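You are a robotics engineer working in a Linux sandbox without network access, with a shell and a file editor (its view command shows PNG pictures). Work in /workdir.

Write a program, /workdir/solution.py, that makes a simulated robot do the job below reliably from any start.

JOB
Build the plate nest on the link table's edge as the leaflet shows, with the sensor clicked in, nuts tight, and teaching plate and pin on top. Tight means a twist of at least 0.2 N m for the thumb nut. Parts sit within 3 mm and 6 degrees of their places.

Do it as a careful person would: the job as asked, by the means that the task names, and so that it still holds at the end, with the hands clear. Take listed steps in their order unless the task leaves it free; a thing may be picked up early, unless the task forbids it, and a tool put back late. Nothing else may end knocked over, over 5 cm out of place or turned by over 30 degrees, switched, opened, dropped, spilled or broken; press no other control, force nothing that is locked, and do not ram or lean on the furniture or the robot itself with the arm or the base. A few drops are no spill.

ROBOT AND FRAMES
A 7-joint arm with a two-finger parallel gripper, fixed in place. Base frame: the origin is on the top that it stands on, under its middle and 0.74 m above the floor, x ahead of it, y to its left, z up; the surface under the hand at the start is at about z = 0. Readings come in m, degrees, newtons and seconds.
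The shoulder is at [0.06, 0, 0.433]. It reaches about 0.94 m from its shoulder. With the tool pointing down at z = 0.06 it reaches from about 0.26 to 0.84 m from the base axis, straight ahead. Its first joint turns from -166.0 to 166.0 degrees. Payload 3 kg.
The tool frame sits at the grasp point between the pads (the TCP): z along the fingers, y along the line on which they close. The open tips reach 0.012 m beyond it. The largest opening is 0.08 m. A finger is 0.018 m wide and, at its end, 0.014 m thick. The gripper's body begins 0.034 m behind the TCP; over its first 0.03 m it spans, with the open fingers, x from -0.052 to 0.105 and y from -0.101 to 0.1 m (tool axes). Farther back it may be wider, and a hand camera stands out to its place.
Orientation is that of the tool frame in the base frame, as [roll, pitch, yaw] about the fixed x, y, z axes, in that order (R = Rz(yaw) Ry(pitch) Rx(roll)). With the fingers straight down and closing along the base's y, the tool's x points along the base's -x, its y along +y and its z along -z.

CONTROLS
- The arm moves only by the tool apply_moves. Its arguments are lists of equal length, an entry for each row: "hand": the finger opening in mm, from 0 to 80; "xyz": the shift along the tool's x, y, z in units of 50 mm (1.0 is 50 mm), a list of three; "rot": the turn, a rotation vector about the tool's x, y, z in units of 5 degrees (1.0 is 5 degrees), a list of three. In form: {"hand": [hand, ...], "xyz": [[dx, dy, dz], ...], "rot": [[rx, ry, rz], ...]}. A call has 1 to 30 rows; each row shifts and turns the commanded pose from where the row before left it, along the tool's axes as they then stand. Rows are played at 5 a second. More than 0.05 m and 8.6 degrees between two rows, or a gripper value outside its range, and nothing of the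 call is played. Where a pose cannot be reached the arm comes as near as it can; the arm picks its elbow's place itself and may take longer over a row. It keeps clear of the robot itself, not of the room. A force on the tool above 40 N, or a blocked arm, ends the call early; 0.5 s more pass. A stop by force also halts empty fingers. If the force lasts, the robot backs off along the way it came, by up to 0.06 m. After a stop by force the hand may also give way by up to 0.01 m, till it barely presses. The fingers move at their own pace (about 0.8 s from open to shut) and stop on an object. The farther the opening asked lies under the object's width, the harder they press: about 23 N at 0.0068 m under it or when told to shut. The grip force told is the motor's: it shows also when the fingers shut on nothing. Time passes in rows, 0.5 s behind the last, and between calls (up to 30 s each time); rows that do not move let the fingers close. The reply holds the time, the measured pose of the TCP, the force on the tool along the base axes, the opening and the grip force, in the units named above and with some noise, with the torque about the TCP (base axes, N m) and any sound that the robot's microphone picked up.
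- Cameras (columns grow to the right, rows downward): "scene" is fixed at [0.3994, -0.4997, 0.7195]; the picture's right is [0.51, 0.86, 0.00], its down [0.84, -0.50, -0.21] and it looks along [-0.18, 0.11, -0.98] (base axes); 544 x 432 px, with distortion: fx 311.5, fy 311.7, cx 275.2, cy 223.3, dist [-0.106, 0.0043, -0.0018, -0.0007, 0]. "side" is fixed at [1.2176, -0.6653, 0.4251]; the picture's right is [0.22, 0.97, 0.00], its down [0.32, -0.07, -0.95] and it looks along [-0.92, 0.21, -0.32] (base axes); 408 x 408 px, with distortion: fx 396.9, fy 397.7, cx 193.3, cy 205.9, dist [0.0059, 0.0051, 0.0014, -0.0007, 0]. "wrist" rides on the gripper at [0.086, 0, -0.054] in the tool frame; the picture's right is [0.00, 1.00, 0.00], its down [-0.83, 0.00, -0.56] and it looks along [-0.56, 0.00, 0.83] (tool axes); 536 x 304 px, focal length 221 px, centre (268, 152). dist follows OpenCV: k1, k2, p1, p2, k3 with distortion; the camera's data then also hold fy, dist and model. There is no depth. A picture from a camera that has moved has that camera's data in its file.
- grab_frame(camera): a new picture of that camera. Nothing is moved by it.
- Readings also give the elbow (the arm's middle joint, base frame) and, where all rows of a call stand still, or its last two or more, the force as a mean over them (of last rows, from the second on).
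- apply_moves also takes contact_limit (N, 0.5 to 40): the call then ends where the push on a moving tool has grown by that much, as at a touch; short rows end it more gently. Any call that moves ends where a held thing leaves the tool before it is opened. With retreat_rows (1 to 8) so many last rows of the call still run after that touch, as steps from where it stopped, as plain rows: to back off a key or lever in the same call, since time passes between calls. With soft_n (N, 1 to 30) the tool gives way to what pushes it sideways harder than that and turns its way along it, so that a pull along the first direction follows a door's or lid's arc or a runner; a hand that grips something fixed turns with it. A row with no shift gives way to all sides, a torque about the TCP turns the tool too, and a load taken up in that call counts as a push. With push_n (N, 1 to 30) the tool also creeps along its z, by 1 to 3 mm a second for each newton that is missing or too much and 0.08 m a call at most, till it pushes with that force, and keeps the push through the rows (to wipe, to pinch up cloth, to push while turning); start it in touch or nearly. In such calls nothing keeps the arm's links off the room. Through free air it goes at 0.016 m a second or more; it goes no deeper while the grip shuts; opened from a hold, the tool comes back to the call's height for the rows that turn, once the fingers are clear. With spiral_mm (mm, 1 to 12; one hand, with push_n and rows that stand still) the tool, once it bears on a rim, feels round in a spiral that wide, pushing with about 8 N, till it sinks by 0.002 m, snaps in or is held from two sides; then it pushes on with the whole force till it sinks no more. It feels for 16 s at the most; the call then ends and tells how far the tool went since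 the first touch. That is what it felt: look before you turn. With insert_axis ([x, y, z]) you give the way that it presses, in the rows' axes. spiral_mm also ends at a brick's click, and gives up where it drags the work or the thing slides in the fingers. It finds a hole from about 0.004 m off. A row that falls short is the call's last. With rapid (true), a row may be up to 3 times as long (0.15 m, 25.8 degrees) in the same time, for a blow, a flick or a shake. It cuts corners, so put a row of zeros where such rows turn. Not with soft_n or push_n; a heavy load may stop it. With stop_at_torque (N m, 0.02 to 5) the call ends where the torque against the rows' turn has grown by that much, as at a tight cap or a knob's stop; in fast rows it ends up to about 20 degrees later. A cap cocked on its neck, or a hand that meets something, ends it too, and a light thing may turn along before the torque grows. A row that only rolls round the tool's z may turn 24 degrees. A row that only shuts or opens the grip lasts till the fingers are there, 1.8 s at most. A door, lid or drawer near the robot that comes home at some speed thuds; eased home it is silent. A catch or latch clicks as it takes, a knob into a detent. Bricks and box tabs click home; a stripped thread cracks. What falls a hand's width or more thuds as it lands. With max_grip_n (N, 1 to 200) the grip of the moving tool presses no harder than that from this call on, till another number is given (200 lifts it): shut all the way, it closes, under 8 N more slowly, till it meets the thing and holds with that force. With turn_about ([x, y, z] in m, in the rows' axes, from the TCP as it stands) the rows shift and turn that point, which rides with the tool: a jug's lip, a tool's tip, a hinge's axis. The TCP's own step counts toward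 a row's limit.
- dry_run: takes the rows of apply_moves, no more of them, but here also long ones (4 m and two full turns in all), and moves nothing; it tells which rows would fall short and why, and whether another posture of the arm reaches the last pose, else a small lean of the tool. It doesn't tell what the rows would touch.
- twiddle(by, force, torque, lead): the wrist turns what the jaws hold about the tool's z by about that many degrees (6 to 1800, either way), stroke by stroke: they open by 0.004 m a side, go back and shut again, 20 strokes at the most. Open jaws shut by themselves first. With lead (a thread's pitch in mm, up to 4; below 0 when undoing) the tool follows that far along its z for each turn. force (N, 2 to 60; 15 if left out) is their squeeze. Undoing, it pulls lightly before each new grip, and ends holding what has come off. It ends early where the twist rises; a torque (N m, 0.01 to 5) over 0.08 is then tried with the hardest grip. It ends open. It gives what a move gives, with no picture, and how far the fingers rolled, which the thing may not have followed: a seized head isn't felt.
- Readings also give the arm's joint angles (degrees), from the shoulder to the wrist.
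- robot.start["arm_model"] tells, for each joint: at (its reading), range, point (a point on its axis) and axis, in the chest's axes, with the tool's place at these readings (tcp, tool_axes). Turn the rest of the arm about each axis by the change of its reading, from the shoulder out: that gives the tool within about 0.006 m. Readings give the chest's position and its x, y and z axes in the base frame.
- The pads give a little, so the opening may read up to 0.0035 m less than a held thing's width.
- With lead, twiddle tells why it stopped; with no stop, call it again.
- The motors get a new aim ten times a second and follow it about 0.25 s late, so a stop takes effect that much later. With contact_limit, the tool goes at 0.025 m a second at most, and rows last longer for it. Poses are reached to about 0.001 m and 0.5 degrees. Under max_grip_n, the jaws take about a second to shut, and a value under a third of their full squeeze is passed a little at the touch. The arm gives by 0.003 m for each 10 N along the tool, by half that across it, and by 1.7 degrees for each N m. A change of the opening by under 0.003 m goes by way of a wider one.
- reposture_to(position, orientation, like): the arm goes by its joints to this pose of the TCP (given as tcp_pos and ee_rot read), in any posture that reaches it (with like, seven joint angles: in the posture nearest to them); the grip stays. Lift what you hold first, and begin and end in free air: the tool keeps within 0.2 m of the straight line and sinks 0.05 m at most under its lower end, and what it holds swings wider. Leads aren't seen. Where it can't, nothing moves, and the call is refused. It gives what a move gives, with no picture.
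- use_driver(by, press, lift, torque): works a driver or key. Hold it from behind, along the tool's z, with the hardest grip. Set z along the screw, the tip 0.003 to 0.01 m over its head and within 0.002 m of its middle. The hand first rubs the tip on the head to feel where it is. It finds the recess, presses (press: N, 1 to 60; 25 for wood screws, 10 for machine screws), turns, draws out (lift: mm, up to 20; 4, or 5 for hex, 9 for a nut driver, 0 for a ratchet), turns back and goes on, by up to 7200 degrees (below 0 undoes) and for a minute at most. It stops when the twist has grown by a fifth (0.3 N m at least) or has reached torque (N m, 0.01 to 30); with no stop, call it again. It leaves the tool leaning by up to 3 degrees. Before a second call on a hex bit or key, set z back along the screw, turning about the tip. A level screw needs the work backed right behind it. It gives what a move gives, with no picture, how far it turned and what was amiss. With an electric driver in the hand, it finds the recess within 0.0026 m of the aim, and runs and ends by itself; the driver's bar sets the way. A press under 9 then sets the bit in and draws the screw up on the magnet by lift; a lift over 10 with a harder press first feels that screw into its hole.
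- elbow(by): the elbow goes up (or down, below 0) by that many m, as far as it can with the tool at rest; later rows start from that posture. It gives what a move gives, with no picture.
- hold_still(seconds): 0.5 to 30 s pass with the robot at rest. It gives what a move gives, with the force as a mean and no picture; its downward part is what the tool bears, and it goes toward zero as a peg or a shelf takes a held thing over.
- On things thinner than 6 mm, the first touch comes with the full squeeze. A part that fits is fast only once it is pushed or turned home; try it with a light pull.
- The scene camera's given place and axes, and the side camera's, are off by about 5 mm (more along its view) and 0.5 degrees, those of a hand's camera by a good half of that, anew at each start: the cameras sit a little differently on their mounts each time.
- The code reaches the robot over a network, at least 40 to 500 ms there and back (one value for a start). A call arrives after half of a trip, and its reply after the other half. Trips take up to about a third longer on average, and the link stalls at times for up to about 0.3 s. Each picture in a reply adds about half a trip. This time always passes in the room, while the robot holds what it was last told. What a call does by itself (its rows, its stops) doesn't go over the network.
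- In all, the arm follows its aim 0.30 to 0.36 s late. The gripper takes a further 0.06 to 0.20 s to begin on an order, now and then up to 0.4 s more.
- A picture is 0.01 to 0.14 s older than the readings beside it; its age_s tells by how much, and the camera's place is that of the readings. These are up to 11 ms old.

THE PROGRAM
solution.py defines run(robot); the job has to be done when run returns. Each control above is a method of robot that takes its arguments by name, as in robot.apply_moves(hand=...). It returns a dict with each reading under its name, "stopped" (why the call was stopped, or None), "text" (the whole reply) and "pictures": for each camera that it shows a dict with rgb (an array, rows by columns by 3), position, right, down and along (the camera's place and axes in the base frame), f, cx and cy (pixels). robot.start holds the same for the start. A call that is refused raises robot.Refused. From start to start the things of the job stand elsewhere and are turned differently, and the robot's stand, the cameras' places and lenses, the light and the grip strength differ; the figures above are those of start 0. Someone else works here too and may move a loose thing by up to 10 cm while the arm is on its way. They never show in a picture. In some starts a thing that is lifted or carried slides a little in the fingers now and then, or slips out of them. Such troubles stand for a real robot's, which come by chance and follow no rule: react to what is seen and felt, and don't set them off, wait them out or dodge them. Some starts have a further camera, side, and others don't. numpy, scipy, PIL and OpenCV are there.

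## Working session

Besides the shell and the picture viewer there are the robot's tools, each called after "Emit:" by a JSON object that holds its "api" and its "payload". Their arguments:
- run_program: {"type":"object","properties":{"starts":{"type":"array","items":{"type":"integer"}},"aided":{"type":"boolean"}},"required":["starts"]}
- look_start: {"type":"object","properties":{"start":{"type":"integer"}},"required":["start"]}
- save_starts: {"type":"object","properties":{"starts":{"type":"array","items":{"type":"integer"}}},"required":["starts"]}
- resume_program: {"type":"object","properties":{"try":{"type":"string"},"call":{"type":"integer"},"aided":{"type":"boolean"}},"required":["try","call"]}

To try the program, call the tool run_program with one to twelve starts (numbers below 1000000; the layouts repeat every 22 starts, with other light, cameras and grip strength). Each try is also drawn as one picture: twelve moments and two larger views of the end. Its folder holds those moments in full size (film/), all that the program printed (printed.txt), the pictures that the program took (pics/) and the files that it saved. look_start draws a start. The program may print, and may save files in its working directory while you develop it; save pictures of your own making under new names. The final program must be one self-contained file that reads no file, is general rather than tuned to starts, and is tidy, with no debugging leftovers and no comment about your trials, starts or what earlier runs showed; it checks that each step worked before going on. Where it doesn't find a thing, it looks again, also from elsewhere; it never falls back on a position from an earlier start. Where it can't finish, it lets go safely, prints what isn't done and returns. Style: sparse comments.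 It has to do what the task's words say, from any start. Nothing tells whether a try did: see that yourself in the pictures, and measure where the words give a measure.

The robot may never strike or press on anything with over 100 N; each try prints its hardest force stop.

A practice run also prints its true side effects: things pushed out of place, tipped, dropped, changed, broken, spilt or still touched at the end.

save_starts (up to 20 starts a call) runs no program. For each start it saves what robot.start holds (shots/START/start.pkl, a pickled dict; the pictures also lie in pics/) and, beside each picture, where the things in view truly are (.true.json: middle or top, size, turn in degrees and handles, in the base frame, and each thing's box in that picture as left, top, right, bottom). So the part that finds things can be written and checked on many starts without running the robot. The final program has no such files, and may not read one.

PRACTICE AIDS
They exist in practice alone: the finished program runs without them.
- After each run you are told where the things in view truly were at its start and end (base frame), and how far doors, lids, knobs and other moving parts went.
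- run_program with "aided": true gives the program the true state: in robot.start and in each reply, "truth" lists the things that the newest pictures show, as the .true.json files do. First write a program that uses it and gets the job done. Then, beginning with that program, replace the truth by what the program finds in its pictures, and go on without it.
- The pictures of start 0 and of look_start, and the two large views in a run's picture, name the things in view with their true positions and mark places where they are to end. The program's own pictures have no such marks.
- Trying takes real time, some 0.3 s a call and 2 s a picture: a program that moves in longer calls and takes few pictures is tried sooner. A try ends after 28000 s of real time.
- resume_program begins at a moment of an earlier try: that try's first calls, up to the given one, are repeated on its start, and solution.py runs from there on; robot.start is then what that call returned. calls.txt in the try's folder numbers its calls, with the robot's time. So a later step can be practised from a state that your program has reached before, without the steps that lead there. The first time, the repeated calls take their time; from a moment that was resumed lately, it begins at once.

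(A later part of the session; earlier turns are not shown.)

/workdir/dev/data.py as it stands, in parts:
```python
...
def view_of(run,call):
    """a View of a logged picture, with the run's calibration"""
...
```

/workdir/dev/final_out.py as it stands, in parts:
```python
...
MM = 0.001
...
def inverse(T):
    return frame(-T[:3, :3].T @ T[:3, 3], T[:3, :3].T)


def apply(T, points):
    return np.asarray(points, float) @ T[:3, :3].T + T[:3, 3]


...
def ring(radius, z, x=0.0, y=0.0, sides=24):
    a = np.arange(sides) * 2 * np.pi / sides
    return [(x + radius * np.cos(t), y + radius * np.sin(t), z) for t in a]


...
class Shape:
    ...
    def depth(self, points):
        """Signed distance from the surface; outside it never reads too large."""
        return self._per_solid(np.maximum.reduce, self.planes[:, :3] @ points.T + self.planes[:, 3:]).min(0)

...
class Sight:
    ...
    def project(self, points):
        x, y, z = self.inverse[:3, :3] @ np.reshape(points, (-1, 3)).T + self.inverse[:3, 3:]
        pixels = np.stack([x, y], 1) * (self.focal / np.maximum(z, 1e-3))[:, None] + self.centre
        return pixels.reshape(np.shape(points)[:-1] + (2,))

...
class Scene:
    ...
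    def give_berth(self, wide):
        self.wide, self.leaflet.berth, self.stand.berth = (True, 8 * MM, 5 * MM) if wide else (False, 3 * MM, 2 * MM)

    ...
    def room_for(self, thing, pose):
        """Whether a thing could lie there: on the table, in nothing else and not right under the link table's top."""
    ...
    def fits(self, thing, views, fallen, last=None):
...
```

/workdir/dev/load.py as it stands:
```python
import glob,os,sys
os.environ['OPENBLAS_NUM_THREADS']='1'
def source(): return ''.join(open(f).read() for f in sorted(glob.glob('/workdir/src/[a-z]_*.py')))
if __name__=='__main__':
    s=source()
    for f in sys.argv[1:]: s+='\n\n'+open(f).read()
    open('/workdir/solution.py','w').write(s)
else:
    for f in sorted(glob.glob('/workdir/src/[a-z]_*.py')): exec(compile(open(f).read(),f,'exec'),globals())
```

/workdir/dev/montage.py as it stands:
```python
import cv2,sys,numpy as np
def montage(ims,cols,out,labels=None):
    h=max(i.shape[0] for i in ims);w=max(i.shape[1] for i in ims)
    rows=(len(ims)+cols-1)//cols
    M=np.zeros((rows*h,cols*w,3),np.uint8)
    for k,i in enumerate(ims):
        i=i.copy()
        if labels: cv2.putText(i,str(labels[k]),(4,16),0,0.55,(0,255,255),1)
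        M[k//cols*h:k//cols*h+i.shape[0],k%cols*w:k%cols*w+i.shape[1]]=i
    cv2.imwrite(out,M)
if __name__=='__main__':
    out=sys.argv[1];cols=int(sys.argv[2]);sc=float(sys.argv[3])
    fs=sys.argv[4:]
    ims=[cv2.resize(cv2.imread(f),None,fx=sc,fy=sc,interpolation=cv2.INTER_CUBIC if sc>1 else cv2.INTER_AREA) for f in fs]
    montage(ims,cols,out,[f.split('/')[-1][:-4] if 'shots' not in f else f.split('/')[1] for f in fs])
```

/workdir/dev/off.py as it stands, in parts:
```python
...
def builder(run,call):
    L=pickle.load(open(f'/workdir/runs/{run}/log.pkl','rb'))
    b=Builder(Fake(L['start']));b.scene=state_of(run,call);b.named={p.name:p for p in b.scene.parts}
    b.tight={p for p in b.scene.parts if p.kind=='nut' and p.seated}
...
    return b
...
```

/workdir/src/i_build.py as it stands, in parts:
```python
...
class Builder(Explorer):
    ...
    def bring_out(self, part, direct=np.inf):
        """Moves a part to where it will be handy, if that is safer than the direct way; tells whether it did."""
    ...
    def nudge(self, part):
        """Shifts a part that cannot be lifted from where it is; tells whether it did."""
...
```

```bash
cd /workdir && python3 dev/final.py write; cut -c1-210 runs/030_start132/notes.txt | sed -n '15,150p'
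```

```text
unused __repr__
2281 lines; 0 over 120; longest 120
[16] first black guide e0.45 c0.96 px1027 at [ 425.7 -523.5    0. ] up1.00
[16] second black guide e0.46 c0.84 px198 at [ 681.7 -519.    -0. ] up1.00
[18] second black guide e0.47 c0.92 px439 at [ 680.5 -520.4    0. ] up1.00
[18] third black guide e0.34 c0.92 px577 at [ 470.3 -555.7    0. ] up1.00
[18] pin e0.57 c0.83 px387 at [ 397.5 -443.9    0. ] up1.00
[18] OUT deck inf None ('drag', ((-56.7, -40, 5), (np.float64(-1.0), np.float64(6.123233995736766e-17), np.float64(0.0)), 10, 0, 0), [-25.0, -25.0, 0.0, 0.0, -0.0, 30.0])
[23] hover deck e0.73 c0.80 px1454 at [  34.  -191.8   -0. ] up1.00 1 [-0.4 -0.  -0. ]
[25] at deck e0.42 c0.41 px3242 at [  34.3 -191.9   -0.8] up1.00 [ 0.3 -0.1 -0.8] arm [ 0.2  0.  -1.3]
[26] gap 0.0
[27] TROUBLE the deck was missed
[28] deck None
[31] deck None
[33] deck None
[35] deck None
[40] deck None
[45] deck None
[47] deck None
[50] deck None
[53] deck None
[57] deck None
[59] deck None
[61] deck None
[65] deck None
[68] deck None
[70] OUT first nut 3.6 (False, (20, -3, 0), 0.0) None
[73] hover first nut e0.49 c0.97 px169 at [ 366.2 -392.7    0. ] up1.00 1 [ 0.4 -0.2 -0. ]
[75] at first nut e0.50 c0.98 px217 at [ 366.2 -392.7   -0.5] up1.00 [ 0.   0.  -0.5] arm [0.5 0.7 0.1]
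[76] gap 25.9 21.3
[77] TROUBLE the first nut has left the fingers
[78] STOP apply_moves stopped in row 1: the held thing left the tool; the commanded pose is now the measured one
[82] first nut e0.20 c0.38 px75 at [ 380.1 -365.2   12.4] up-0.00
[84] first nut e0.64 c0.52 px259 at [ 368.2 -391.5    0. ] up1.00
[84] OUT first nut 4.0 (False, (20, 0, 0), 0.0) None
[87] hover first nut e0.56 c0.97 px132 at [ 368.2 -391.3    0. ] up1.00 1 [-0.1  0.1 -0. ]
[89] at first nut e0.55 c0.97 px175 at [ 368.2 -391.3   -0. ] up1.00 [ 0.  0. -0.] arm [-0.3 -0.8  0.5]
[90] gap 26.4 21.2
[95] grip  e0.48 [0.1, -0.0, 0.2, 0.1, -0.2, 0.0] e0.46 [-1.1, -0.0, 1.1, 0.1, 0.0, 0.0] e0.48 [-0.7, -0.0, 0.7, 0.0, -1.2, 0.0]
[97] STOP apply_moves stopped in row 7: the force on the tool changed by as much as was asked; the commanded pose now lies on the row's line, as far along as the 
[97] down [-0.4 -0.1 -0.1]
[99] PLAN sensor 0.4 ((0, 0, 0), 0.0)
[103] hover sensor e0.58 c0.93 px194 at [ 727.5 -306.7    0. ] up1.00 1 [-0.7 -0.3 -0. ]
[105] at sensor e0.56 c0.96 px521 at [ 7.273e+02 -3.071e+02 -3.000e-01] up1.00 [-0.2 -0.4 -0.3] arm [-0.7  0.8  2. ]
[106] gap 15.4 20.5
[112] grip  e0.31 [-0.5, -0.0, -0.1, 0.3, -0.4, -0.0] e0.17 [0.1, -0.1, 1.3, 0.1, 0.2, -0.0] e0.38 [0.4, -0.0, -0.7, 0.2, -2.7, 0.0]
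[112] base link table e0.72 c0.83 px1286 at [ 300.4 -349.9   -0.7] up1.00 [ 0.5 -0.1 -0.7]
[114] STOP apply_moves stopped in row 4: it sank and bears again, or is held from two sides; the commanded pose is now the measured one
[114] press [ 0.6 -0.1  1. ] ['snap']
[117] seat sensor e0.50 c0.92 px167 at [ 299.9 -349.7   44.9] up1.00 [-0.   0.2  0.1] 0.4 proud e0.29 [-0.1  0.3  2.7]
[117] PLAN spacer 0.5 ((0, 0, 0), 0.0)
[120] hover spacer e0.81 c0.97 px582 at [  58.3 -309.4   -0. ] up1.00 1 [-0.8  0.4 -0. ]
[122] at spacer e0.77 c0.93 px1338 at [  58.5 -309.3   -0.4] up1.00 [ 0.2  0.  -0.4] arm [1.7 1.9 1.3]
[123] gap 44.1 20.9
[127] grip  e0.70 [0.1, 0.1, -0.2, 0.1, -0.2, -0.0] e0.70 [0.0, 0.1, -0.1, 0.1, -0.2, -0.0] e0.70 [0.1, 0.1, -0.2, 0.1, -0.2, -0.0]
[127] base link table e0.66 c0.82 px913 at [ 300.6 -349.5   -0.8] up1.00 [ 0.7  0.3 -0.7]
[129] STOP apply_moves stopped in row 4: it sank and bears again, or is held from two sides; the commanded pose is now the measured one
[129] press [-0.3 -0.2  0.4] []
[132] seat spacer e0.49 c0.97 px550 at [ 300.2 -349.9   52.1] up1.00 [0.3 0.1 0.4] 0.1 proud e0.58 [-0.1 -0.4  3.5]
[132] deck None
[135] deck None
[137] deck None
[139] deck None
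[142] deck None
[145] deck None
[147] deck None
[149] deck None
[154] deck None
[159] deck None
[161] deck None
[163] deck None
[166] deck None
[169] deck None
```

View /workdir/runs/030_start132/film.png

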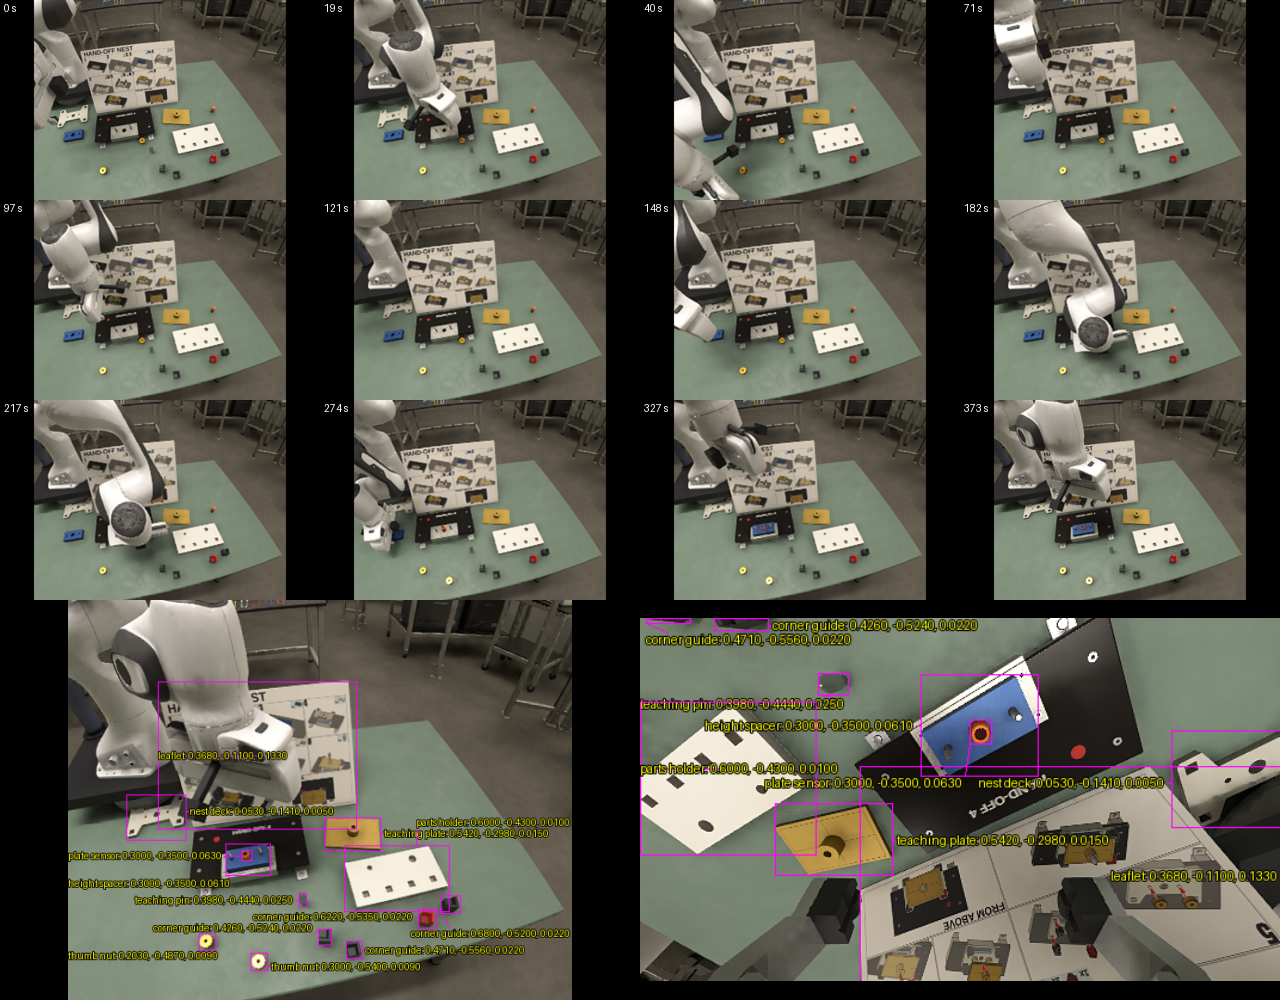

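```bash
cd /workdir && cat src/e_find.py; sed -n '/^class View/,$p' src/d_view.py; cat dev/off.py dev/data.py; python3 dev/show.py 4 030_start132 23-70
```

```text
# ---------------------------------------------------------------- finding things

def headings(thing, rest, step):
    """The ways a thing can be turned while it lies in one of its rests."""
    span = 2 * np.pi / max(thing.fold, 1)
    count = 1 if abs(rest[2, 2]) > 0.9 and not thing.fold else int(np.ceil(span * thing.shape.radius / step))
    return [turn(z=span * i / count) @ rest for i in range(count)]


def search(thing, poses, moves, step, views, others, leeway=LYING, axes=None, possible=None):
    """The best fit near any of the poses shifted by any of the moves."""
    edge, colour, _ = sweep(thing, poses, moves, views, others, 0.6 * step, 50)
    scores = edge + 0.6 * colour
    depth = min(np.linalg.norm(view.eye - poses[0][:3, 3]) for view in views)
    spread = np.clip(0.7 * step * views[0].focal / depth, 1.2, 6)
    ranked = [shift(*moves[scores[i].argmax()]) @ poses[i] for i in np.argsort(-scores.max(1))[:8]]
    best = list(itertools.islice(filter(possible or np.any, ranked), 2)) or ranked[:1]
    return max((polish(thing, pose, views, others, leeway, axes, spread) for pose in best), key=lambda fit: fit.score)


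def polish(thing, pose, views, others, leeway, axes=None, spread=2.0):
    if mirrors_table(thing, pose):
        for step in (1.5 * MM, 0.6 * MM):
            centre, moves = apply(pose, thing.shape.centre), disc(3 * step, step)
            poses = [about(centre, turn(z=1.5 * i * step / thing.shape.radius)) @ pose for i in range(-3, 4)]
            scores = silhouette(thing, poses, moves, views, others)[0] - 3 * np.linalg.norm(moves, axis=1)
            best = np.argmax(scores.max(1) - 0.001 * np.abs(np.arange(-3, 4)))
            pose = shift(*moves[scores[best].argmax()]) @ poses[best]
        return Fit(thing, pose, views, others)
    refined = refine(thing.shape, pose, views, others, leeway, frame(apply(pose, thing.shape.centre), axes), spread)
    if not thing.fold:
        refined = refined @ turn(z=-rotvec(inverse(pose) @ refined)[2])
    return Fit(thing, refined, views, others)


def leaning(thing, pose, views, others, possible):
    """The best fit near a pose for a thing that has come to rest at a slant."""
    step, cube = max(4 * MM, thing.shape.radius / 10), grid(*[np.arange(-3, 4)] * 3)
    for tilts, spin, moves in (((0, 15, 30, 45), 14, step * (cube + 2 * UP)), ((0, 8, 16), 6, step / 2 * cube)):
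        spins = (0, spin, -spin) if thing.fold or not upright(pose) else (0,)
        ways = [way for i, tilt in enumerate(tilts) for way in compass(tilt * DEG, 1 + 5 * i)]
        turns = [turn(*way) @ turn(z=a * DEG) for way in ways for a in spins]
        poses = [about(apply(pose, thing.shape.centre), motion) @ pose for motion in turns]
        fit = search(thing, poses, moves, np.ptp(moves) / 8, views, others, LEANING, possible=possible)
        pose = fit.pose
    return best_way_round(thing, fit, views, others, LEANING)


def best_way_round(thing, fit, views, others, leeway, handicap=0.0):
    rivals = [polish(thing, pose, views, others, leeway, spread=3) for pose in thing.lookalikes(fit.pose)]
    return max([fit] + rivals, key=lambda rival: rival.score - handicap * (rival is not fit))


class Fit:
    """How well a pose agrees with the pictures: enough to be sure, likely, or present where it was expected."""

    def __init__(self, thing, pose, views, others):
        self.pose = pose
        self.edge, self.colour, self.pixels = judge(thing, pose, views, others)
        self.score = self.edge + 0.3 * self.colour
        self.sure = self.edge > 0.27 and self.pixels > 9000 * thing.shape.radius
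        if thing.kind == 'sensor':
            lens = lens_agreement(thing, pose, views, others)
            self.score, self.sure = self.score + 0.25 * lens, self.sure and (lens > 0.15 or upright(pose))
        tinted = self.colour > (0.2 if thing.colour == 'steel' else 0.3)
        least = 0.24 if thing.colour == 'steel' and not upright(pose) else 0.14
        self.likely = (self.edge > least and tinted) or (self.sure and self.edge > 0.45 and thing.kind != 'guide')
        self.present = self.likely or (self.edge > 0.33 and self.pixels > 80)

    def __repr__(self):
        return f'e{self.edge:.2f} c{self.colour:.2f} px{self.pixels:.0f} at {(self.pose[:3, 3] / MM).round(1)} up{self.pose[2, 2]:.2f}'


def lens_agreement(sensor, pose, views, others):
    """Above 0 if the lens, darker than its rim or else glaring, shows at the end where this pose has it."""
    votes = [0.0]
    for view, (height, side) in itertools.product(views, ((0.0, -1), (sensor.shape.high[2], 1))):
        end = apply(pose, [(0, 0, height)])
        ray = view.eye - end[0]
        if side * unit(ray) @ pose[:3, 2] > 0.24 and np.linalg.norm(ray) < 0.33 and view.shows(end, others)[0]:
            rings = [view.project(end + np.array(compass(radius * MM, 8)) @ pose[:3, :3].T) for radius in (1.2, 6.3)]
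            middle, rim = (np.log(np.median(sample(view.image, pixels)[0], 0) + (6, 6, 30)) for pixels in rings)
            votes.append(side * (2 * ramp(max(rim[0] - middle[0], middle[2] - rim[2]), 0.15, 0.4) - 1))
    return np.mean(votes)


def distinct(points, apart):
    kept = []
    for point in points:
        if all(np.linalg.norm(point - other) > apart for other in kept):
            kept.append(point)
    return kept


class Scene:
    """Where everything is believed to be."""

    def __init__(self):
        self.link = Thing('link table', LINK, 'black')
        self.leaflet = Thing('leaflet', LEAFLET, 'white', bulk=LEAFLET_BULK)
        self.holder = Thing('parts holder', HOLDER, 'white')
        self.stand = Thing('stand', STAND, 'black')
        self.stand.pose = np.eye(4)
        self.parts = kit()
        self.table, self.letdowns, self.bumps = np.zeros((0, 2), np.float32), [], []
        self.give_berth(wide=True)

    def give_berth(self, wide):
        self.wide, self.leaflet.berth, self.stand.berth = (True, 8 * MM, 5 * MM) if wide else (False, 3 * MM, 2 * MM)

    def known(self, *but):
        things = [self.stand, self.leaflet, self.link, self.holder] + self.parts
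        return [t for t in things if t.pose is not None and t not in but]

    def missing(self):
        parts = sorted(self.parts, key=lambda t: (t.colour == 'steel', t.colour == 'black', -t.shape.radius))
        return [t for t in [self.leaflet, self.link, self.holder] + parts if t.pose is None]

    def add_table(self, view):
        green = ((view.colours['table'] > 0.9) & ~view.mask([], 6)).astype(np.uint8)
        _, labels, stats, _ = cv2.connectedComponentsWithStats(cv2.erode(green, np.ones((5, 5), np.uint8)))
        points = view.on_plane(np.argwhere((labels > 0) & (stats[labels, 4] > 2000))[:, ::-1], 0)[:, :2]
        points = np.vstack([self.table, points[np.linalg.norm(points, axis=1) < 1.3]])
        if len(points):
            self.table = cv2.convexHull(points.astype(np.float32))[:, 0]

    def inland(self, points):
        """Distance from the table's edge, below 0 beyond it."""
        inward = unit(np.roll(self.table, -1, 0) - self.table)[:, ::-1] * (-1, 1)
        return (np.atleast_2d(points)[:, :2] @ inward.T - np.sum(self.table * inward, 1)).min(1)

    def room_for(self, thing, pose):
        """Whether a thing could lie there: on the table, in nothing else and not right under the link table's top."""
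        centre = apply(pose, thing.shape.centre)
        if sum(kind == thing.kind and np.linalg.norm(centre - place) < 0.015 for kind, place in self.letdowns) > 2:
            return False
        sunk = apply(pose, thing.shape.corners)[:, 2].min() < -4 * MM
        if sunk or (np.linalg.norm(centre[:2]) > 1.05 and thing in self.parts):
            return False
        over = np.maximum(centre, (-np.inf, -np.inf, 0.038))
        points = np.vstack([apply(pose, thinned(thing.skin, 300)), centre, over])
        return self.inland(centre)[0] > -0.01 and all(
            t.bulk.depth(apply(inverse(t.pose), points)).min() > -3.5 * MM - t.berth for t in self.known(thing))

    def link_fits(self, views):
        """The link table shows by its red dot on black."""
        dot, seeds = np.array([-70, 72.1, LINK_Z]) * MM, []
        for view in views:
            dark = cv2.blur(view.colours['black'], (25, 25))
            red = (view.colours['red'] > 0.5) & ~view.mask(self.known())
            _, _, stats, middles = cv2.connectedComponentsWithStats(red.astype(np.uint8))
            for middle, area in zip(middles[1:], stats[1:, 4]):
                seed = view.on_plane(middle, dot[2])[0]
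                size = area * (apply(view.inverse, seed)[2] / view.focal) ** 2 / (np.pi * (7 * MM) ** 2)
                if 0.3 < size < 8 and area > 3 and self.inland(seed)[0] > 0:
                    seeds.append((-sample(dark, middle[None, None])[0, 0], tuple(seed)))
        for seed in distinct([np.array(seed) for _, seed in sorted(seeds)], 8 * MM)[:4]:
            poses = [shift(*seed) @ turn(z=a) @ shift(*-dot) for a in np.arange(0, 360, 4) * DEG]
            yield search(self.link, poses, disc(5 * MM, 5 * MM), 5 * MM, views, self.known())

    def leaflet_fits(self, views):
        """The leaflet is the one big white sheet, with table round it."""
        def sheet(places):
            return np.c_[0.21 * places[:, 0], -0.096 + 0.153 * places[:, 1], 0.265 * np.maximum(places[:, 1], 0)]

        face = sheet(grid(np.linspace(-0.93, 0.93, 6), [0.04, 0.3, 0.6, 0.95]))
        round_it = sheet(np.r_[grid(np.linspace(-0.93, 0.93, 8), [-0.12]), grid([-1.08, 1.08], [0.05, 0.25, 0.5])])
        maps = []
        for view in views:
            free, white, table = ~view.mask(self.known()), view.colours['white'], view.colours['table']
            maps.append([cv2.blur((m * free).astype(np.float32), (9, 9)) for m in (white - 3 * table, table - white)])

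        def ranked(places, yaws):
            votes = np.zeros((len(yaws), len(places)))
            for (view, pair), (i, yaw) in itertools.product(zip(views, maps), enumerate(yaws)):
                for vote, points in zip(pair, (face, round_it)):
                    pixels = view.project(apply(turn(z=yaw), points) + places[:, None])
                    votes[i] += np.sum(sample(vote, pixels) * view.frames(pixels), 1)
            return [(places[votes[i].argmax()], yaws[i]) for i in np.argsort(-votes.max(1))]

        places = disc(1.1, 0.03)
        for place, yaw in ranked(places[self.inland(places) > -0.05], np.arange(0, 360, 10) * DEG)[:3]:
            place, yaw = ranked(place + disc(0.05, 0.007), yaw + np.arange(-8, 9, 2) * DEG)[0]
            poses = [shift(*place) @ turn(z=yaw + a * DEG) for a in range(-4, 5)]
            yield search(self.leaflet, poses, disc(0.025, 4 * MM), 4 * MM, views, self.known())

    def patches(self, views, colour, heights, width, others):
        """Places where the pictures agree on a patch of colour that nothing known accounts for, the best first."""
        cell, low = 3 * MM, self.table.min(0)
        size = np.ceil((self.table.max(0) - low) / cell).astype(int)
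        columns, rows = np.arange(size[0], dtype=np.float32), np.arange(size[1], dtype=np.float32)[:, None]
        votes = np.zeros((size[1], size[0], 2), np.float32)
        for view in views:
            free = (~view.mask(others)).astype(np.float32)
            layers = np.dstack([view.colours[colour] * free, free])
            for height in heights:
                to_base = [[cell, 0, low[0]], [0, cell, low[1]], [0, 0, height], [0, 0, 1]]
                to_view = view.matrix @ view.inverse[:3] @ to_base
                depth = float(to_view[2, 0]) * columns + float(to_view[2, 1]) * rows + float(to_view[2, 2])
                weight = (depth > 0.03) * (0.8 / len(heights) / np.maximum(depth, 0.15))
                votes += weight[..., None] * cv2.warpPerspective(layers, to_view, size, flags=cv2.WARP_INVERSE_MAP | 1)
        votes = cv2.GaussianBlur(votes, (0, 0), 0.25 * width / cell)
        share = votes[..., 0] / (votes[..., 1] + 1)
        share -= 0.95 * cv2.GaussianBlur(share, (0, 0), 1.4 * width / cell)
        peaks = np.argwhere((share > 0.1) & (share >= cv2.dilate(share, np.ones((5, 5), np.uint8))))
        peaks = peaks[np.argsort(-share[tuple(peaks.T)])]
        places = np.c_[low + cell * peaks[:, ::-1], np.zeros(len(peaks))]
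        return distinct(places[self.inland(places) > 0][:60], 0.5 * width)

    def levels(self, thing):
        """The flat tops that a fallen part may lie on: their heights, and the things that they belong to."""
        tops = [(self.link, LINK_Z), (self.link, BRACKET_Z), (self.holder, 18.6)]
        tops += [(part, part.shape.solids[0][1, 0, 2] / MM) for part in self.parts if part.fold == 2]
        return [(t.pose[2, 3] + height * MM, t) for t, height in tops if t in self.known(thing)]

    def seeds(self, thing, views, fallen, level=0.0, support=None):
        size, others = thing.shape.high - thing.shape.low, self.known(thing)
        if support:
            others = [t for t in others if t.colour == thing.colour != 'black' or t.shape.radius < 0.04]
        heights = level + np.array([0.15, 0.55] if fallen else [0.3, 0.65]) * size[2]
        seeds = self.patches(views, thing.colour, heights, size[:2].mean(), others)
        if thing.colour == 'steel':
            specks = self.patches(views, 'speck', [8 * MM], 25 * MM, others)[:5] if fallen and not support else []
            glints = self.patches(views, 'glint', level + size[2:], 8 * MM, others)[:8]
            seeds = distinct(specks + glints + seeds[:10], 5 * MM)
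        seeds = [seed + level * UP for seed in seeds]
        if support:
            seeds = [s for s in seeds if support.shape.depth(apply(inverse(support.pose), [s - 2 * MM * UP]))[0] < 0]
        return seeds[:{'steel': 18, 'black': 12}.get(thing.colour, 4) // (3 if support else 1)]

    def nearest(self, views, place):
        views = [view for view in views if view.shows(place[None] + 0.02 * UP, [self.leaflet]).all()]
        return sorted(views, key=lambda view: np.linalg.norm(view.eye - place))[:4]

    def resting_fits(self, thing, views, fallen):
        step, others = max(2.5 * MM, thing.shape.radius / 16), self.known(thing)
        moves, possible = disc(0.5 * thing.shape.radius + 3 * MM, step), functools.partial(self.room_for, thing)
        for level in [(0.0, None)] + self.levels(thing) * fallen:
            for seed in self.seeds(thing, views, fallen, *level):
                near = self.nearest(views, seed)
                for rest in thing.rests[:None if fallen else 1] if near else ():
                    poses = [shift(*seed) @ pose for pose in headings(thing, rest, 2.5 * step)]
                    vague = thing.colour in ('black', 'steel')
                    if not vague or sweep(thing, poses[::3], moves, near, others, step / 2, 40)[0].max() > 0.1:
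                        yield search(thing, poses, moves, step, near, others, possible=possible)

    def leaning_fits(self, thing, views, rough):
        """From rough fits that lie close to something else."""
< truncated lines 251-255 >
...centre]))[0] < thing.shape.radius + 5 * MM for t in others)
            repeat = any(distance(fit.pose, pose) < 0.3 * thing.shape.radius and fit.pose[:3, 2] @ pose[:3, 2] > 0.9
                         for pose in tried)
            if close and near and not repeat and len(tried) < 3:
                tried.append(fit.pose)
                fit = leaning(thing, fit.pose, near, others, possible)
                fit.score -= 0.08
                yield fit

    def fits(self, thing, views, fallen, last=None):
        """Places for a thing, the best first. A fallen one can lie any way up, and on or against something."""
        def rank(fit):
            strayed = 0 if last is None else np.linalg.norm((fit.pose[:3, 3] - last)[:2])
            return -fit.score + 0.5 * max(strayed - 0.15, 0)

        if thing is self.link or thing is self.leaflet:
            return sorted(self.link_fits(views) if thing is self.link else self.leaflet_fits(views), key=rank)
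        fits = sorted(self.resting_fits(thing, views, fallen), key=rank)
        if last is not None and thing.colour != 'steel' and fits and not (fits[0].edge > 0.5 and fits[0].sure):
            fits += self.leaning_fits(thing, views, fits[:10])
        return sorted(fits, key=rank)
class View(Sight):
    """A picture with its colours sorted and its edges marked."""

    def __init__(self, picture, lens, tool, gap, fixed=False):
        super().__init__(picture, lens.camera(tool), tool, gap)
        rgb = picture['rgb'].astype(np.float32)
        if fixed:
            self.place(frame(picture['position'], np.c_[picture['right'], picture['down'], picture['along']]))
        if 'dist' in picture:
            rgb = cv2.undistort(rgb, self.matrix, np.array(picture['dist']))
        self.image = cv2.GaussianBlur(rgb, (0, 0), 0.6)
        self.colours = self._classify(lens.balanced(np.log(self.image + 6)))
        small = np.ones((int(21 * MM * self.focal / self.eye[2]) | 1,) * 2, np.uint8)
        not_table = cv2.GaussianBlur(1 - self.colours['table'], (0, 0), 0.7)
        self.colours['speck'] = cv2.morphologyEx(not_table, cv2.MORPH_TOPHAT, small)
        self.edges = {0: self._thin_edges()}

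    @staticmethod
    def _classify(logs):
        red, blue, bright = logs[..., 0] - logs[..., 1], logs[..., 2] - logs[..., 1], logs.max(2)
        strength, hue = np.hypot(red - 0.13, blue - 0.1), np.degrees(np.arctan2(blue - 0.1, red - 0.13))
        table = ramp(np.hypot(red, blue), 0.11, 0.06)
        grey = ramp(strength, 0.22, 0.14) * (1 - table)
        colours = {name: ramp(strength, 0.2, 0.3) * ramp(np.abs(hue - middle), width + 3, width - 3)
                   for name, middle, width in HUES}
        dull = ramp(strength, 0.3, 0.22)
        colours.update(table=table, white=grey * ramp(bright, 0.0, 0.2),
                       black=np.maximum(grey * ramp(bright, 0.1, -0.15), dull * ramp(bright, -0.55, -0.85)))
        ground = cv2.medianBlur(np.clip(128 + 60 * logs, 0, 255).astype(np.uint8), 31)
        odd = np.abs(logs - (ground - np.float32(128)) / 60).max(2)
        colours['steel'] = ramp(odd, 0.06, 0.16) * dull
        glint = cv2.morphologyEx(logs.mean(2), cv2.MORPH_TOPHAT, np.ones((5, 5), np.uint8))
        colours['glint'] = cv2.dilate(ramp(glint, 0.06, 0.2) * dull, np.ones((5, 5), np.uint8))
        return colours

    def _thin_edges(self):
        gx, gy = (cv2.Sobel(self.image, cv2.CV_32F, *order, scale=0.125) for order in ((1, 0), (0, 1)))
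        xx, yy, xy = (gx * gx).sum(2), (gy * gy).sum(2), (gx * gy).sum(2)
        power = xx + yy + 1e-3
        self.faint = 2 * np.sqrt(np.percentile(power, 30)) + 0.012 * (self.image.mean(2) + 30)
        across = np.arctan2(2 * xy, xx - yy) / 2
        step = 1.6 * np.dstack([np.cos(across), np.sin(across)])
        pixels = np.dstack(np.meshgrid(*map(np.arange, self.size)))
        beside = np.maximum(sample(power, pixels + step), sample(power, pixels - step))
        weight = ramp(power / beside, 0.7, 1.3) / (power + 2 * self.faint ** 2)
        return np.dstack([(xx - yy) * weight, 2 * xy * weight]).astype(np.float32)

    def edge_map(self, blur):
        """Strength and doubled angle of the picture's edges."""
        if blur not in self.edges:
            self.edges[blur] = cv2.GaussianBlur(self.edges[0], (0, 0), blur) * np.float32(np.hypot(1, blur))
        return self.edges[blur]

    def offsets(self, pixels, normals, spread):
        """How far along each normal the likeliest edge lies, and how much it counts."""
        steps = np.arange(-int(10 * spread) - 4, int(10 * spread) + 5) * 0.25
        line = pixels[:, None] + steps[:, None] * normals[:, None]
        sideways = normals[:, None, ::-1] * (1, -1)
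        profile = sum(sample(self.image, line + k * sideways, cv2.INTER_CUBIC) for k in (-1, 0, 1)) / 3
        slope = np.linalg.norm(profile[:, 4:] - profile[:, :-4], axis=2)
        before, slope, after, steps = slope[:, :-2], slope[:, 1:-1], slope[:, 2:], steps[3:-3]
        faint = sample(self.faint, pixels[None])[0][:, None]
        worth = (slope >= before) * (slope > after) * (slope > faint) * slope / (slope + 3 * faint)
        best = np.arange(len(pixels)), np.argmax(worth * np.exp(-0.5 * (steps / (1.5 * spread)) ** 2), axis=1)
        bend = np.minimum(before[best] - 2 * slope[best] + after[best], -1e-6)
        offsets = steps[best[1]] + 0.25 * np.clip(0.5 * (before[best] - after[best]) / bend, -1, 1)
        return offsets, worth[best] / (1 + (offsets / (0.8 * spread)) ** 2) ** 2


# ---------------------------------------------------------------- fitting shapes to pictures

def leeway_of(*values):
    return np.array(values) * np.repeat([MM, DEG], 3)


LYING = leeway_of(20, 20, 0.01, 0.01, 0.01, 30)
LEANING = leeway_of(20, 20, 20, 30, 30, 30)
MOUNT = leeway_of(3, 3, 3, 0.3, 0.3, 0.3)


def mirrors_table(thing, pose):
    return thing.colour == 'steel' and not upright(pose) and pose[2, 3] < 12 * MM


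def silhouette(thing, poses, moves, views, others):
    """Like sweep, for steel on the table: it has few edges, but shows as a speck in the green."""
    shared, own, stray = np.zeros((3, len(poses), len(moves)))
    shape, step = thing.shape, 1.5 * MM
    centre, radius = apply(poses[0], shape.centre), shape.radius + 5 * MM
    for view in (view for view in views if view.covers(centre, radius)):
        ray = centre - view.eye
        side = unit(np.cross(ray, view.pose[:3, 1]))
        sheet = centre + disc(radius, step) @ [side, np.cross(unit(ray), side), ray]
        sheet = sheet[view.shows(sheet, view.blockers(centre, radius, others))]
        if len(sheet):
            rays = [apply(inverse(pose), np.vstack([view.eye, 2 * sheet - view.eye])) for pose in poses]
            inner, outer = (np.float32([shape.hides(r[0], r[1:], slack * MM) for r in rays]) for slack in (0.7, -5))
            pixels = view.project(sheet + moves[:, None])
            weights = view.frames(pixels) * view.focal * step ** 2 / (4 * MM * np.linalg.norm(ray))
            specks = (sample(view.colours['speck'], pixels) * weights).T
            shared, own, stray = shared + inner @ specks, own + inner @ weights.T, stray + (outer - inner) @ specks
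    return shared / (own + stray + 10) - 0.25, shared / (own + 10), own


def sweep(thing, poses, moves, views, others, blur=0, most=90):
    """Edge and colour agreement, and the pixels of edge behind it, for each pose shifted by each move."""
    if mirrors_table(thing, poses[0]):
        return silhouette(thing, poses, moves, views, others)
    edge, length, colour, area = np.zeros((4, len(poses), len(moves)))
    centres = np.array([apply(pose, thing.shape.centre) for pose in poses])
    radius = thing.shape.radius + np.linalg.norm(centres - centres.mean(0), axis=1).max()
    for view in views:
        if not view.covers(centres.mean(0), radius):
            continue
        depth = max(apply(view.inverse, centres.mean(0))[2], 0.05)
        near = view.blockers(centres.mean(0), radius, others)
        edges = view.edge_map(round(2 * blur * view.focal / depth) / 2)
        for i, pose in enumerate(poses):
            points, normals, lengths = view.outline(thing.shape, pose, near, most)
            if len(points):
                pixels = view.project(points + moves[:, None])
                doubled = np.c_[normals[:, 0] ** 2 - normals[:, 1] ** 2, 2 * normals[:, 0] * normals[:, 1]]
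                weights = view.frames(pixels) * lengths
                edge[i] += np.sum(np.sum(sample(edges, pixels) * doubled, 2) * weights, 1)
                length[i] += weights.sum(1)
                spots = apply(pose, thing.spots)
                spots = spots[view.shows(spots, near)]
                if len(spots):
                    pixels = view.project(spots + moves[:, None])
                    weights = view.frames(pixels) / depth
                    colour[i] += np.sum(sample(view.colours[thing.colour], pixels) * weights, 1)
                    area[i] += weights.sum(1)
    return edge / (length + 25), colour / (area + 10), length


def judge(thing, pose, views, others):
    return [float(x[0, 0]) for x in sweep(thing, [pose], np.zeros((1, 3)), views, others, most=600)]


def equations(view, shape, pose, pivot, others, spread):
    """Normal equations for a twist of the shape in the pivot's frame, followed by a twist of the camera."""
    points, normals, lengths = view.outline(shape, pose, others)
    if len(points) < 4:
        return np.zeros((12, 12)), np.zeros(12)
    offsets, weights = view.offsets(view.project(points), normals, spread)
    local = apply(view.inverse, points)
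    slope = np.c_[normals, -np.sum(normals * local[:, :2], 1) / local[:, 2]] * view.focal / local[:, 2:]
    turned = slope @ (inverse(pivot) @ view.pose)[:3, :3].T
    J = np.c_[turned, np.cross(apply(inverse(pivot), points), turned), -slope, -np.cross(local, slope)]
    weights = weights * np.minimum(lengths, 5) / 3
    return J.T @ (J * weights[:, None]), J.T @ (weights * offsets)


def refine(shape, pose, views, others, leeway, pivot, spread):
    """Pulls a pose onto the edges in the pictures; leeway is how far it may shift and turn in the pivot's frame."""
    change, start, centre = np.zeros(6), inverse(pivot) @ pose, apply(pose, shape.centre)
    views = [(view, view.blockers(centre, shape.radius, others)) for view in views if view.covers(centre, shape.radius)]
    for spread in np.geomspace(spread, 0.7, 5).tolist() + [0.7]:
        H, g = np.diag(leeway ** -2.0), -change / leeway ** 2
        for view, near in views:
            matrix, vector = equations(view, shape, pose, pivot @ shift(*change[:3]), near, spread)
            H, g = H + matrix[:6, :6], g + vector[:6]
        change = change + np.linalg.solve(H, g)
        pose = pivot @ twist(change) @ start
    return pose


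def calibrate(lens, thing, views, others, spread):
    """Fits the camera's seat together with the place of a thing that was seen from several sides."""
    weights = np.r_[LYING, MOUNT] ** -2.0
    for spread in np.geomspace(spread, 0.7, 24):
        H, g, pivot = np.diag(weights), -weights * np.r_[np.zeros(6), lens.mount], shift(*thing.centre)
        for view in views:
            matrix, vector = equations(view, thing.shape, thing.pose, pivot, others, spread)
            H, g = H + matrix, g + vector
        change = np.linalg.solve(H, g)
        thing.pose = pivot @ twist(change[:6]) @ inverse(pivot) @ thing.pose
        lens.mount = lens.mount + change[6:]
        for view in views:
            view.place(lens.camera(view.tool))
from data import *
import load,time
def note(*a): print('   ',*a)
def twist_of(a,b,part): return ((apply(a,part.shape.centre)-apply(b,part.shape.centre))/MM).round(1).tolist()
load.note=note;load.twist_of=twist_of
class Fake:
    Refused=Exception
    def __init__(s,start): s.start=start
def builder(run,call):
    L=pickle.load(open(f'/workdir/runs/{run}/log.pkl','rb'))
    b=Builder(Fake(L['start']));b.scene=state_of(run,call);b.named={p.name:p for p in b.scene.parts}
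    b.tight={p for p in b.scene.parts if p.kind=='nut' and p.seated}
    for n in('drag','slide','take','set_down','push','nip'): f=lambda *a,n=n:print('    DO',n);f.__name__=n;setattr(b,n,f)
    return b
def stuck(run,call,name,calls):
    b=builder(run,call);p=b.named[name];f=f'/tmp/pose_{run}_{call}.npy'
    if not os.path.exists(f):
        p.pose=None;V=[view_of(run,c) for c in calls]
        np.save(f,next(x for x in b.scene.fits(p,V,True,V[-1].on_plane(V[-1].centre,0)[0]) if x.likely and b.scene.room_for(p,x.pose)).pose)
    p.pose=np.load(f);return b,p
CASES=[('021_start21',52,'sensor',(49,51)),('021_start8',753,'pin',(750,752)),('021_start19',99,'spacer',(96,98)),('021_start8',37,'sensor',(34,36))]
import pickle,glob,numpy as np
from truth import layout
from load import *
KIND={'corner guide':'guide','height spacer':'spacer','nest deck':'deck','plate sensor':'sensor','teaching pin':'pin','teaching plate':'plate','thumb nut':'nut','parts holder':'holder','leaflet':'leaflet'}
def true_poses(s):
    out=[]
    for t in layout(s):
        if t['name'] not in KIND: print(t);continue
        out.append((KIND[t['name']],shift(t['centre'][0],t['centre'][1],0)@turn(z=t['yaw']*DEG),t))
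    return out
def surveys():
    return {int(f.split('start')[1].split('/')[0]):pickle.load(open(f,'rb')) for f in sorted(glob.glob('/workdir/runs/008_start*/log.pkl'))}
def logged(run):
    """[(index, picture, pose, gap)] of a try"""
    L=pickle.load(open(f'/workdir/runs/{run}/log.pkl','rb'));last=L['start'];out=[]
    for i,(n,kw,r,t) in enumerate(L['log']):
        if isinstance(r,str): continue
        if n=='grab_frame': out.append((i+1,r['pictures'][kw['camera']],reading_pose(last),last['finger_gap']/MM))
        elif 'tcp_pos' in r: last=r
    return L,out
def mount_of(run):
    import re
    m=re.search(r'mount \[(.*?)\] \[(.*?)\]',''.join(open(f).read() for f in glob.glob(f'/workdir/runs/{run}/*.txt')))
    return np.r_[np.array(m[1].split(),float)*MM,np.array(m[2].split(),float)*DEG]
import re
np.set_printoptions(suppress=True,linewidth=200)
_LOG={}
def view_of(run,call):
    """a View of a logged picture, with the run's calibration"""
    if run not in _LOG:
        L,P=logged(run);lens=Lens()
        m=re.search(r'mount \[(.*?)\] \[(.*?)\]',open(f'/workdir/runs/{run}/notes.txt').read())
        if m: lens.mount=np.r_[np.array(m[1].split(),float)*MM,np.array(m[2].split(),float)*DEG]
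        for i,p,t,g in P[:6]: View(p,lens,t,g)
        _LOG[run]=({i:(p,t,g) for i,p,t,g in P},lens)
    P,lens=_LOG[run];p,t,g=P[call]
    return View(p,lens,t,g)
def state_of(run,call):
    n=max(k for k in [int(f.split('state')[1][:-4]) for f in glob.glob(f'/workdir/runs/{run}/state*.pkl')] if k<=call)
    st=pickle.load(open(f'/workdir/runs/{run}/state{n}.pkl','rb'));s=Scene()
    for t in [s.link,s.leaflet,s.holder]+s.parts: t.pose,t.grip,t.seated=st['things'][t.name]
    s.table=st['table'];return s
```

View /workdir/view/m.png

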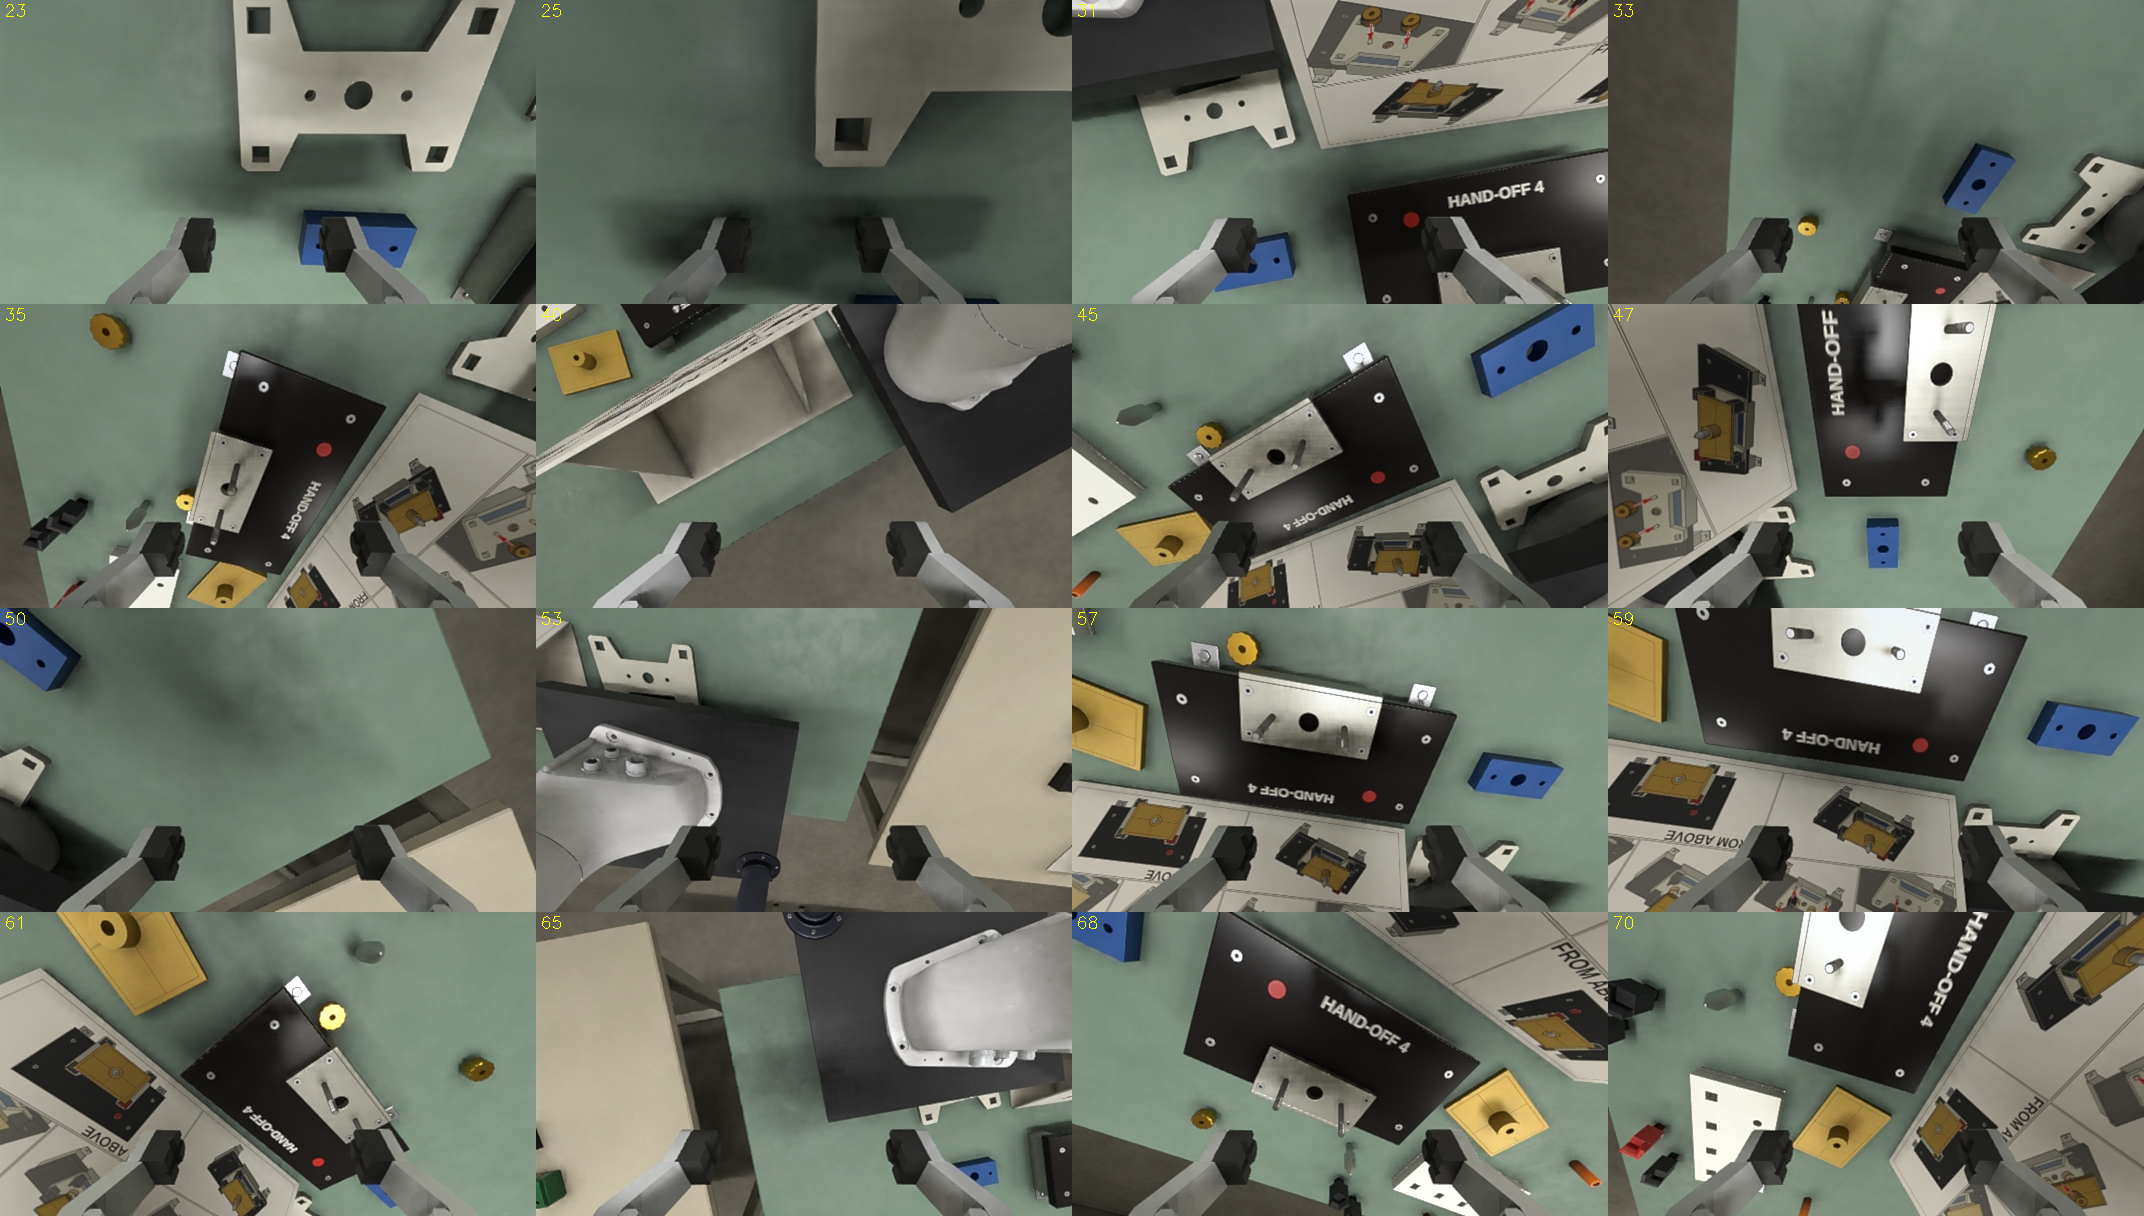

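```bash
cd /workdir && cat > dev/t20.py <<'E'
from off import *
run='030_start132'
b=builder(run,28);p=b.named['deck'];p.pose=None
for calls in ((23,25),(23,25,31),(23,25,31,33),(31,33,45,53)):
    V=[view_of(run,c) for c in calls]
    F=b.scene.fits(p,V,True,np.array([0.034,-0.19,0.005]))
    print(calls)
    for f in F[:3]:
        pts=apply(f.pose,p.skin)
        print('  ',f,b.scene.room_for(p,f.pose),{t.name:round(t.bulk.depth(apply(inverse(t.pose),pts)).min()/MM,1) for t in (b.scene.stand,b.scene.leaflet)})
p.pose=F[0].pose;np.save('/tmp/deck132.npy',p.pose)
t=time.time();print(b.bring_out(p),time.time()-t)
b.scene.give_berth(False);print(b.bring_out(p),time.time()-t)
print(b.nudge(p),time.time()-t)
ims=[]
for c in (31,33,45,50):
    v=view_of(run,c);im=cv2.resize((255*(v.image[...,::-1]/255)**0.5).astype(np.uint8),None,fx=1.8,fy=1.8)
    for r in (110,):
        for q in v.project(np.array(ring(r,0,sides=90))*MM): cv2.circle(im,tuple(int(x) for x in (q+0.5)*1.8),1,(0,0,255),-1)
    for q in v.project(apply(p.pose,p.shape.corners)): cv2.circle(im,tuple(int(x) for x in (q+0.5)*1.8),2,(255,0,0),-1)
    ims.append(im)
from montage import montage
montage(ims,2,'view/m.png')
E
python3 dev/t20.py
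```

```text
(23, 25)
   e0.40 c0.79 px566 at [  71.9 -159.9   31.8] up0.69 False {'stand': np.float64(-14.2), 'leaflet': np.float64(22.3)}
   e0.04 c0.78 px1360 at [  42.7 -186.1    0. ] up1.00 True {'stand': np.float64(15.2), 'leaflet': np.float64(31.1)}
   e0.04 c0.62 px1615 at [  49.2 -141.6   -0. ] up1.00 False {'stand': np.float64(-10.0), 'leaflet': np.float64(28.5)}
(23, 25, 31)
   e0.26 c0.69 px883 at [  46.5 -143.   -16.3] up0.93 False {'stand': np.float64(-12.8), 'leaflet': np.float64(32.6)}
   e0.04 c0.65 px2362 at [  42.7 -136.8   -0. ] up1.00 True {'stand': np.float64(-7.8), 'leaflet': np.float64(26.2)}
   e0.03 c0.57 px1711 at [  41.3 -139.5    0. ] up1.00 True {'stand': np.float64(-7.0), 'leaflet': np.float64(27.3)}
(23, 25, 31, 33)
   e0.48 c0.65 px1667 at [  52.6 -141.8    0.9] up1.00 False {'stand': np.float64(-11.7), 'leaflet': np.float64(22.3)}
   e0.08 c0.68 px1709 at [  51.1 -143.4   -0. ] up1.00 True {'stand': np.float64(-3.0), 'leaflet': np.float64(17.8)}
   e0.06 c0.68 px1714 at [  49.8 -143.6   -0. ] up1.00 True {'stand': np.float64(-2.8), 'leaflet': np.float64(19.2)}
(31, 33, 45, 53)
   e0.60 c0.67 px3059 at [  52.5 -141.     0.3] up1.00 False {'stand': np.float64(-10.6), 'leaflet': np.float64(23.1)}
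   e0.08 c0.66 px3088 at [  48.2 -143.3    0. ] up1.00 True {'stand': np.float64(-3.4), 'leaflet': np.float64(21.0)}
   e0.12 c0.40 px2088 at [ 298.1 -305.9   75.7] up0.89 True {'stand': np.float64(101.8), 'leaflet': np.float64(45.5)}
    OUT deck inf None ('drag', ((-56.7, -40, 5), (np.float64(1.0), np.float64(-1.8369701987210297e-16), np.float64(0.0)), -20, 0, 0), [-50.0, -100.0, 0.0])
    DO drag
True 3.6569042205810547
    OUT deck inf None ('drag', ((-56.7, -40, 5), (np.float64(1.0), np.float64(-1.8369701987210297e-16), np.float64(0.0)), -20, 0, 0), [-50.0, -75.0, 0.0])
    DO drag
True 4.347085952758789
    NUDGE deck slide None
    NUDGE deck nip None
    NUDGE deck push (44, array([66.,  0.,  0.]))
    DO push
True 7.958482265472412
```

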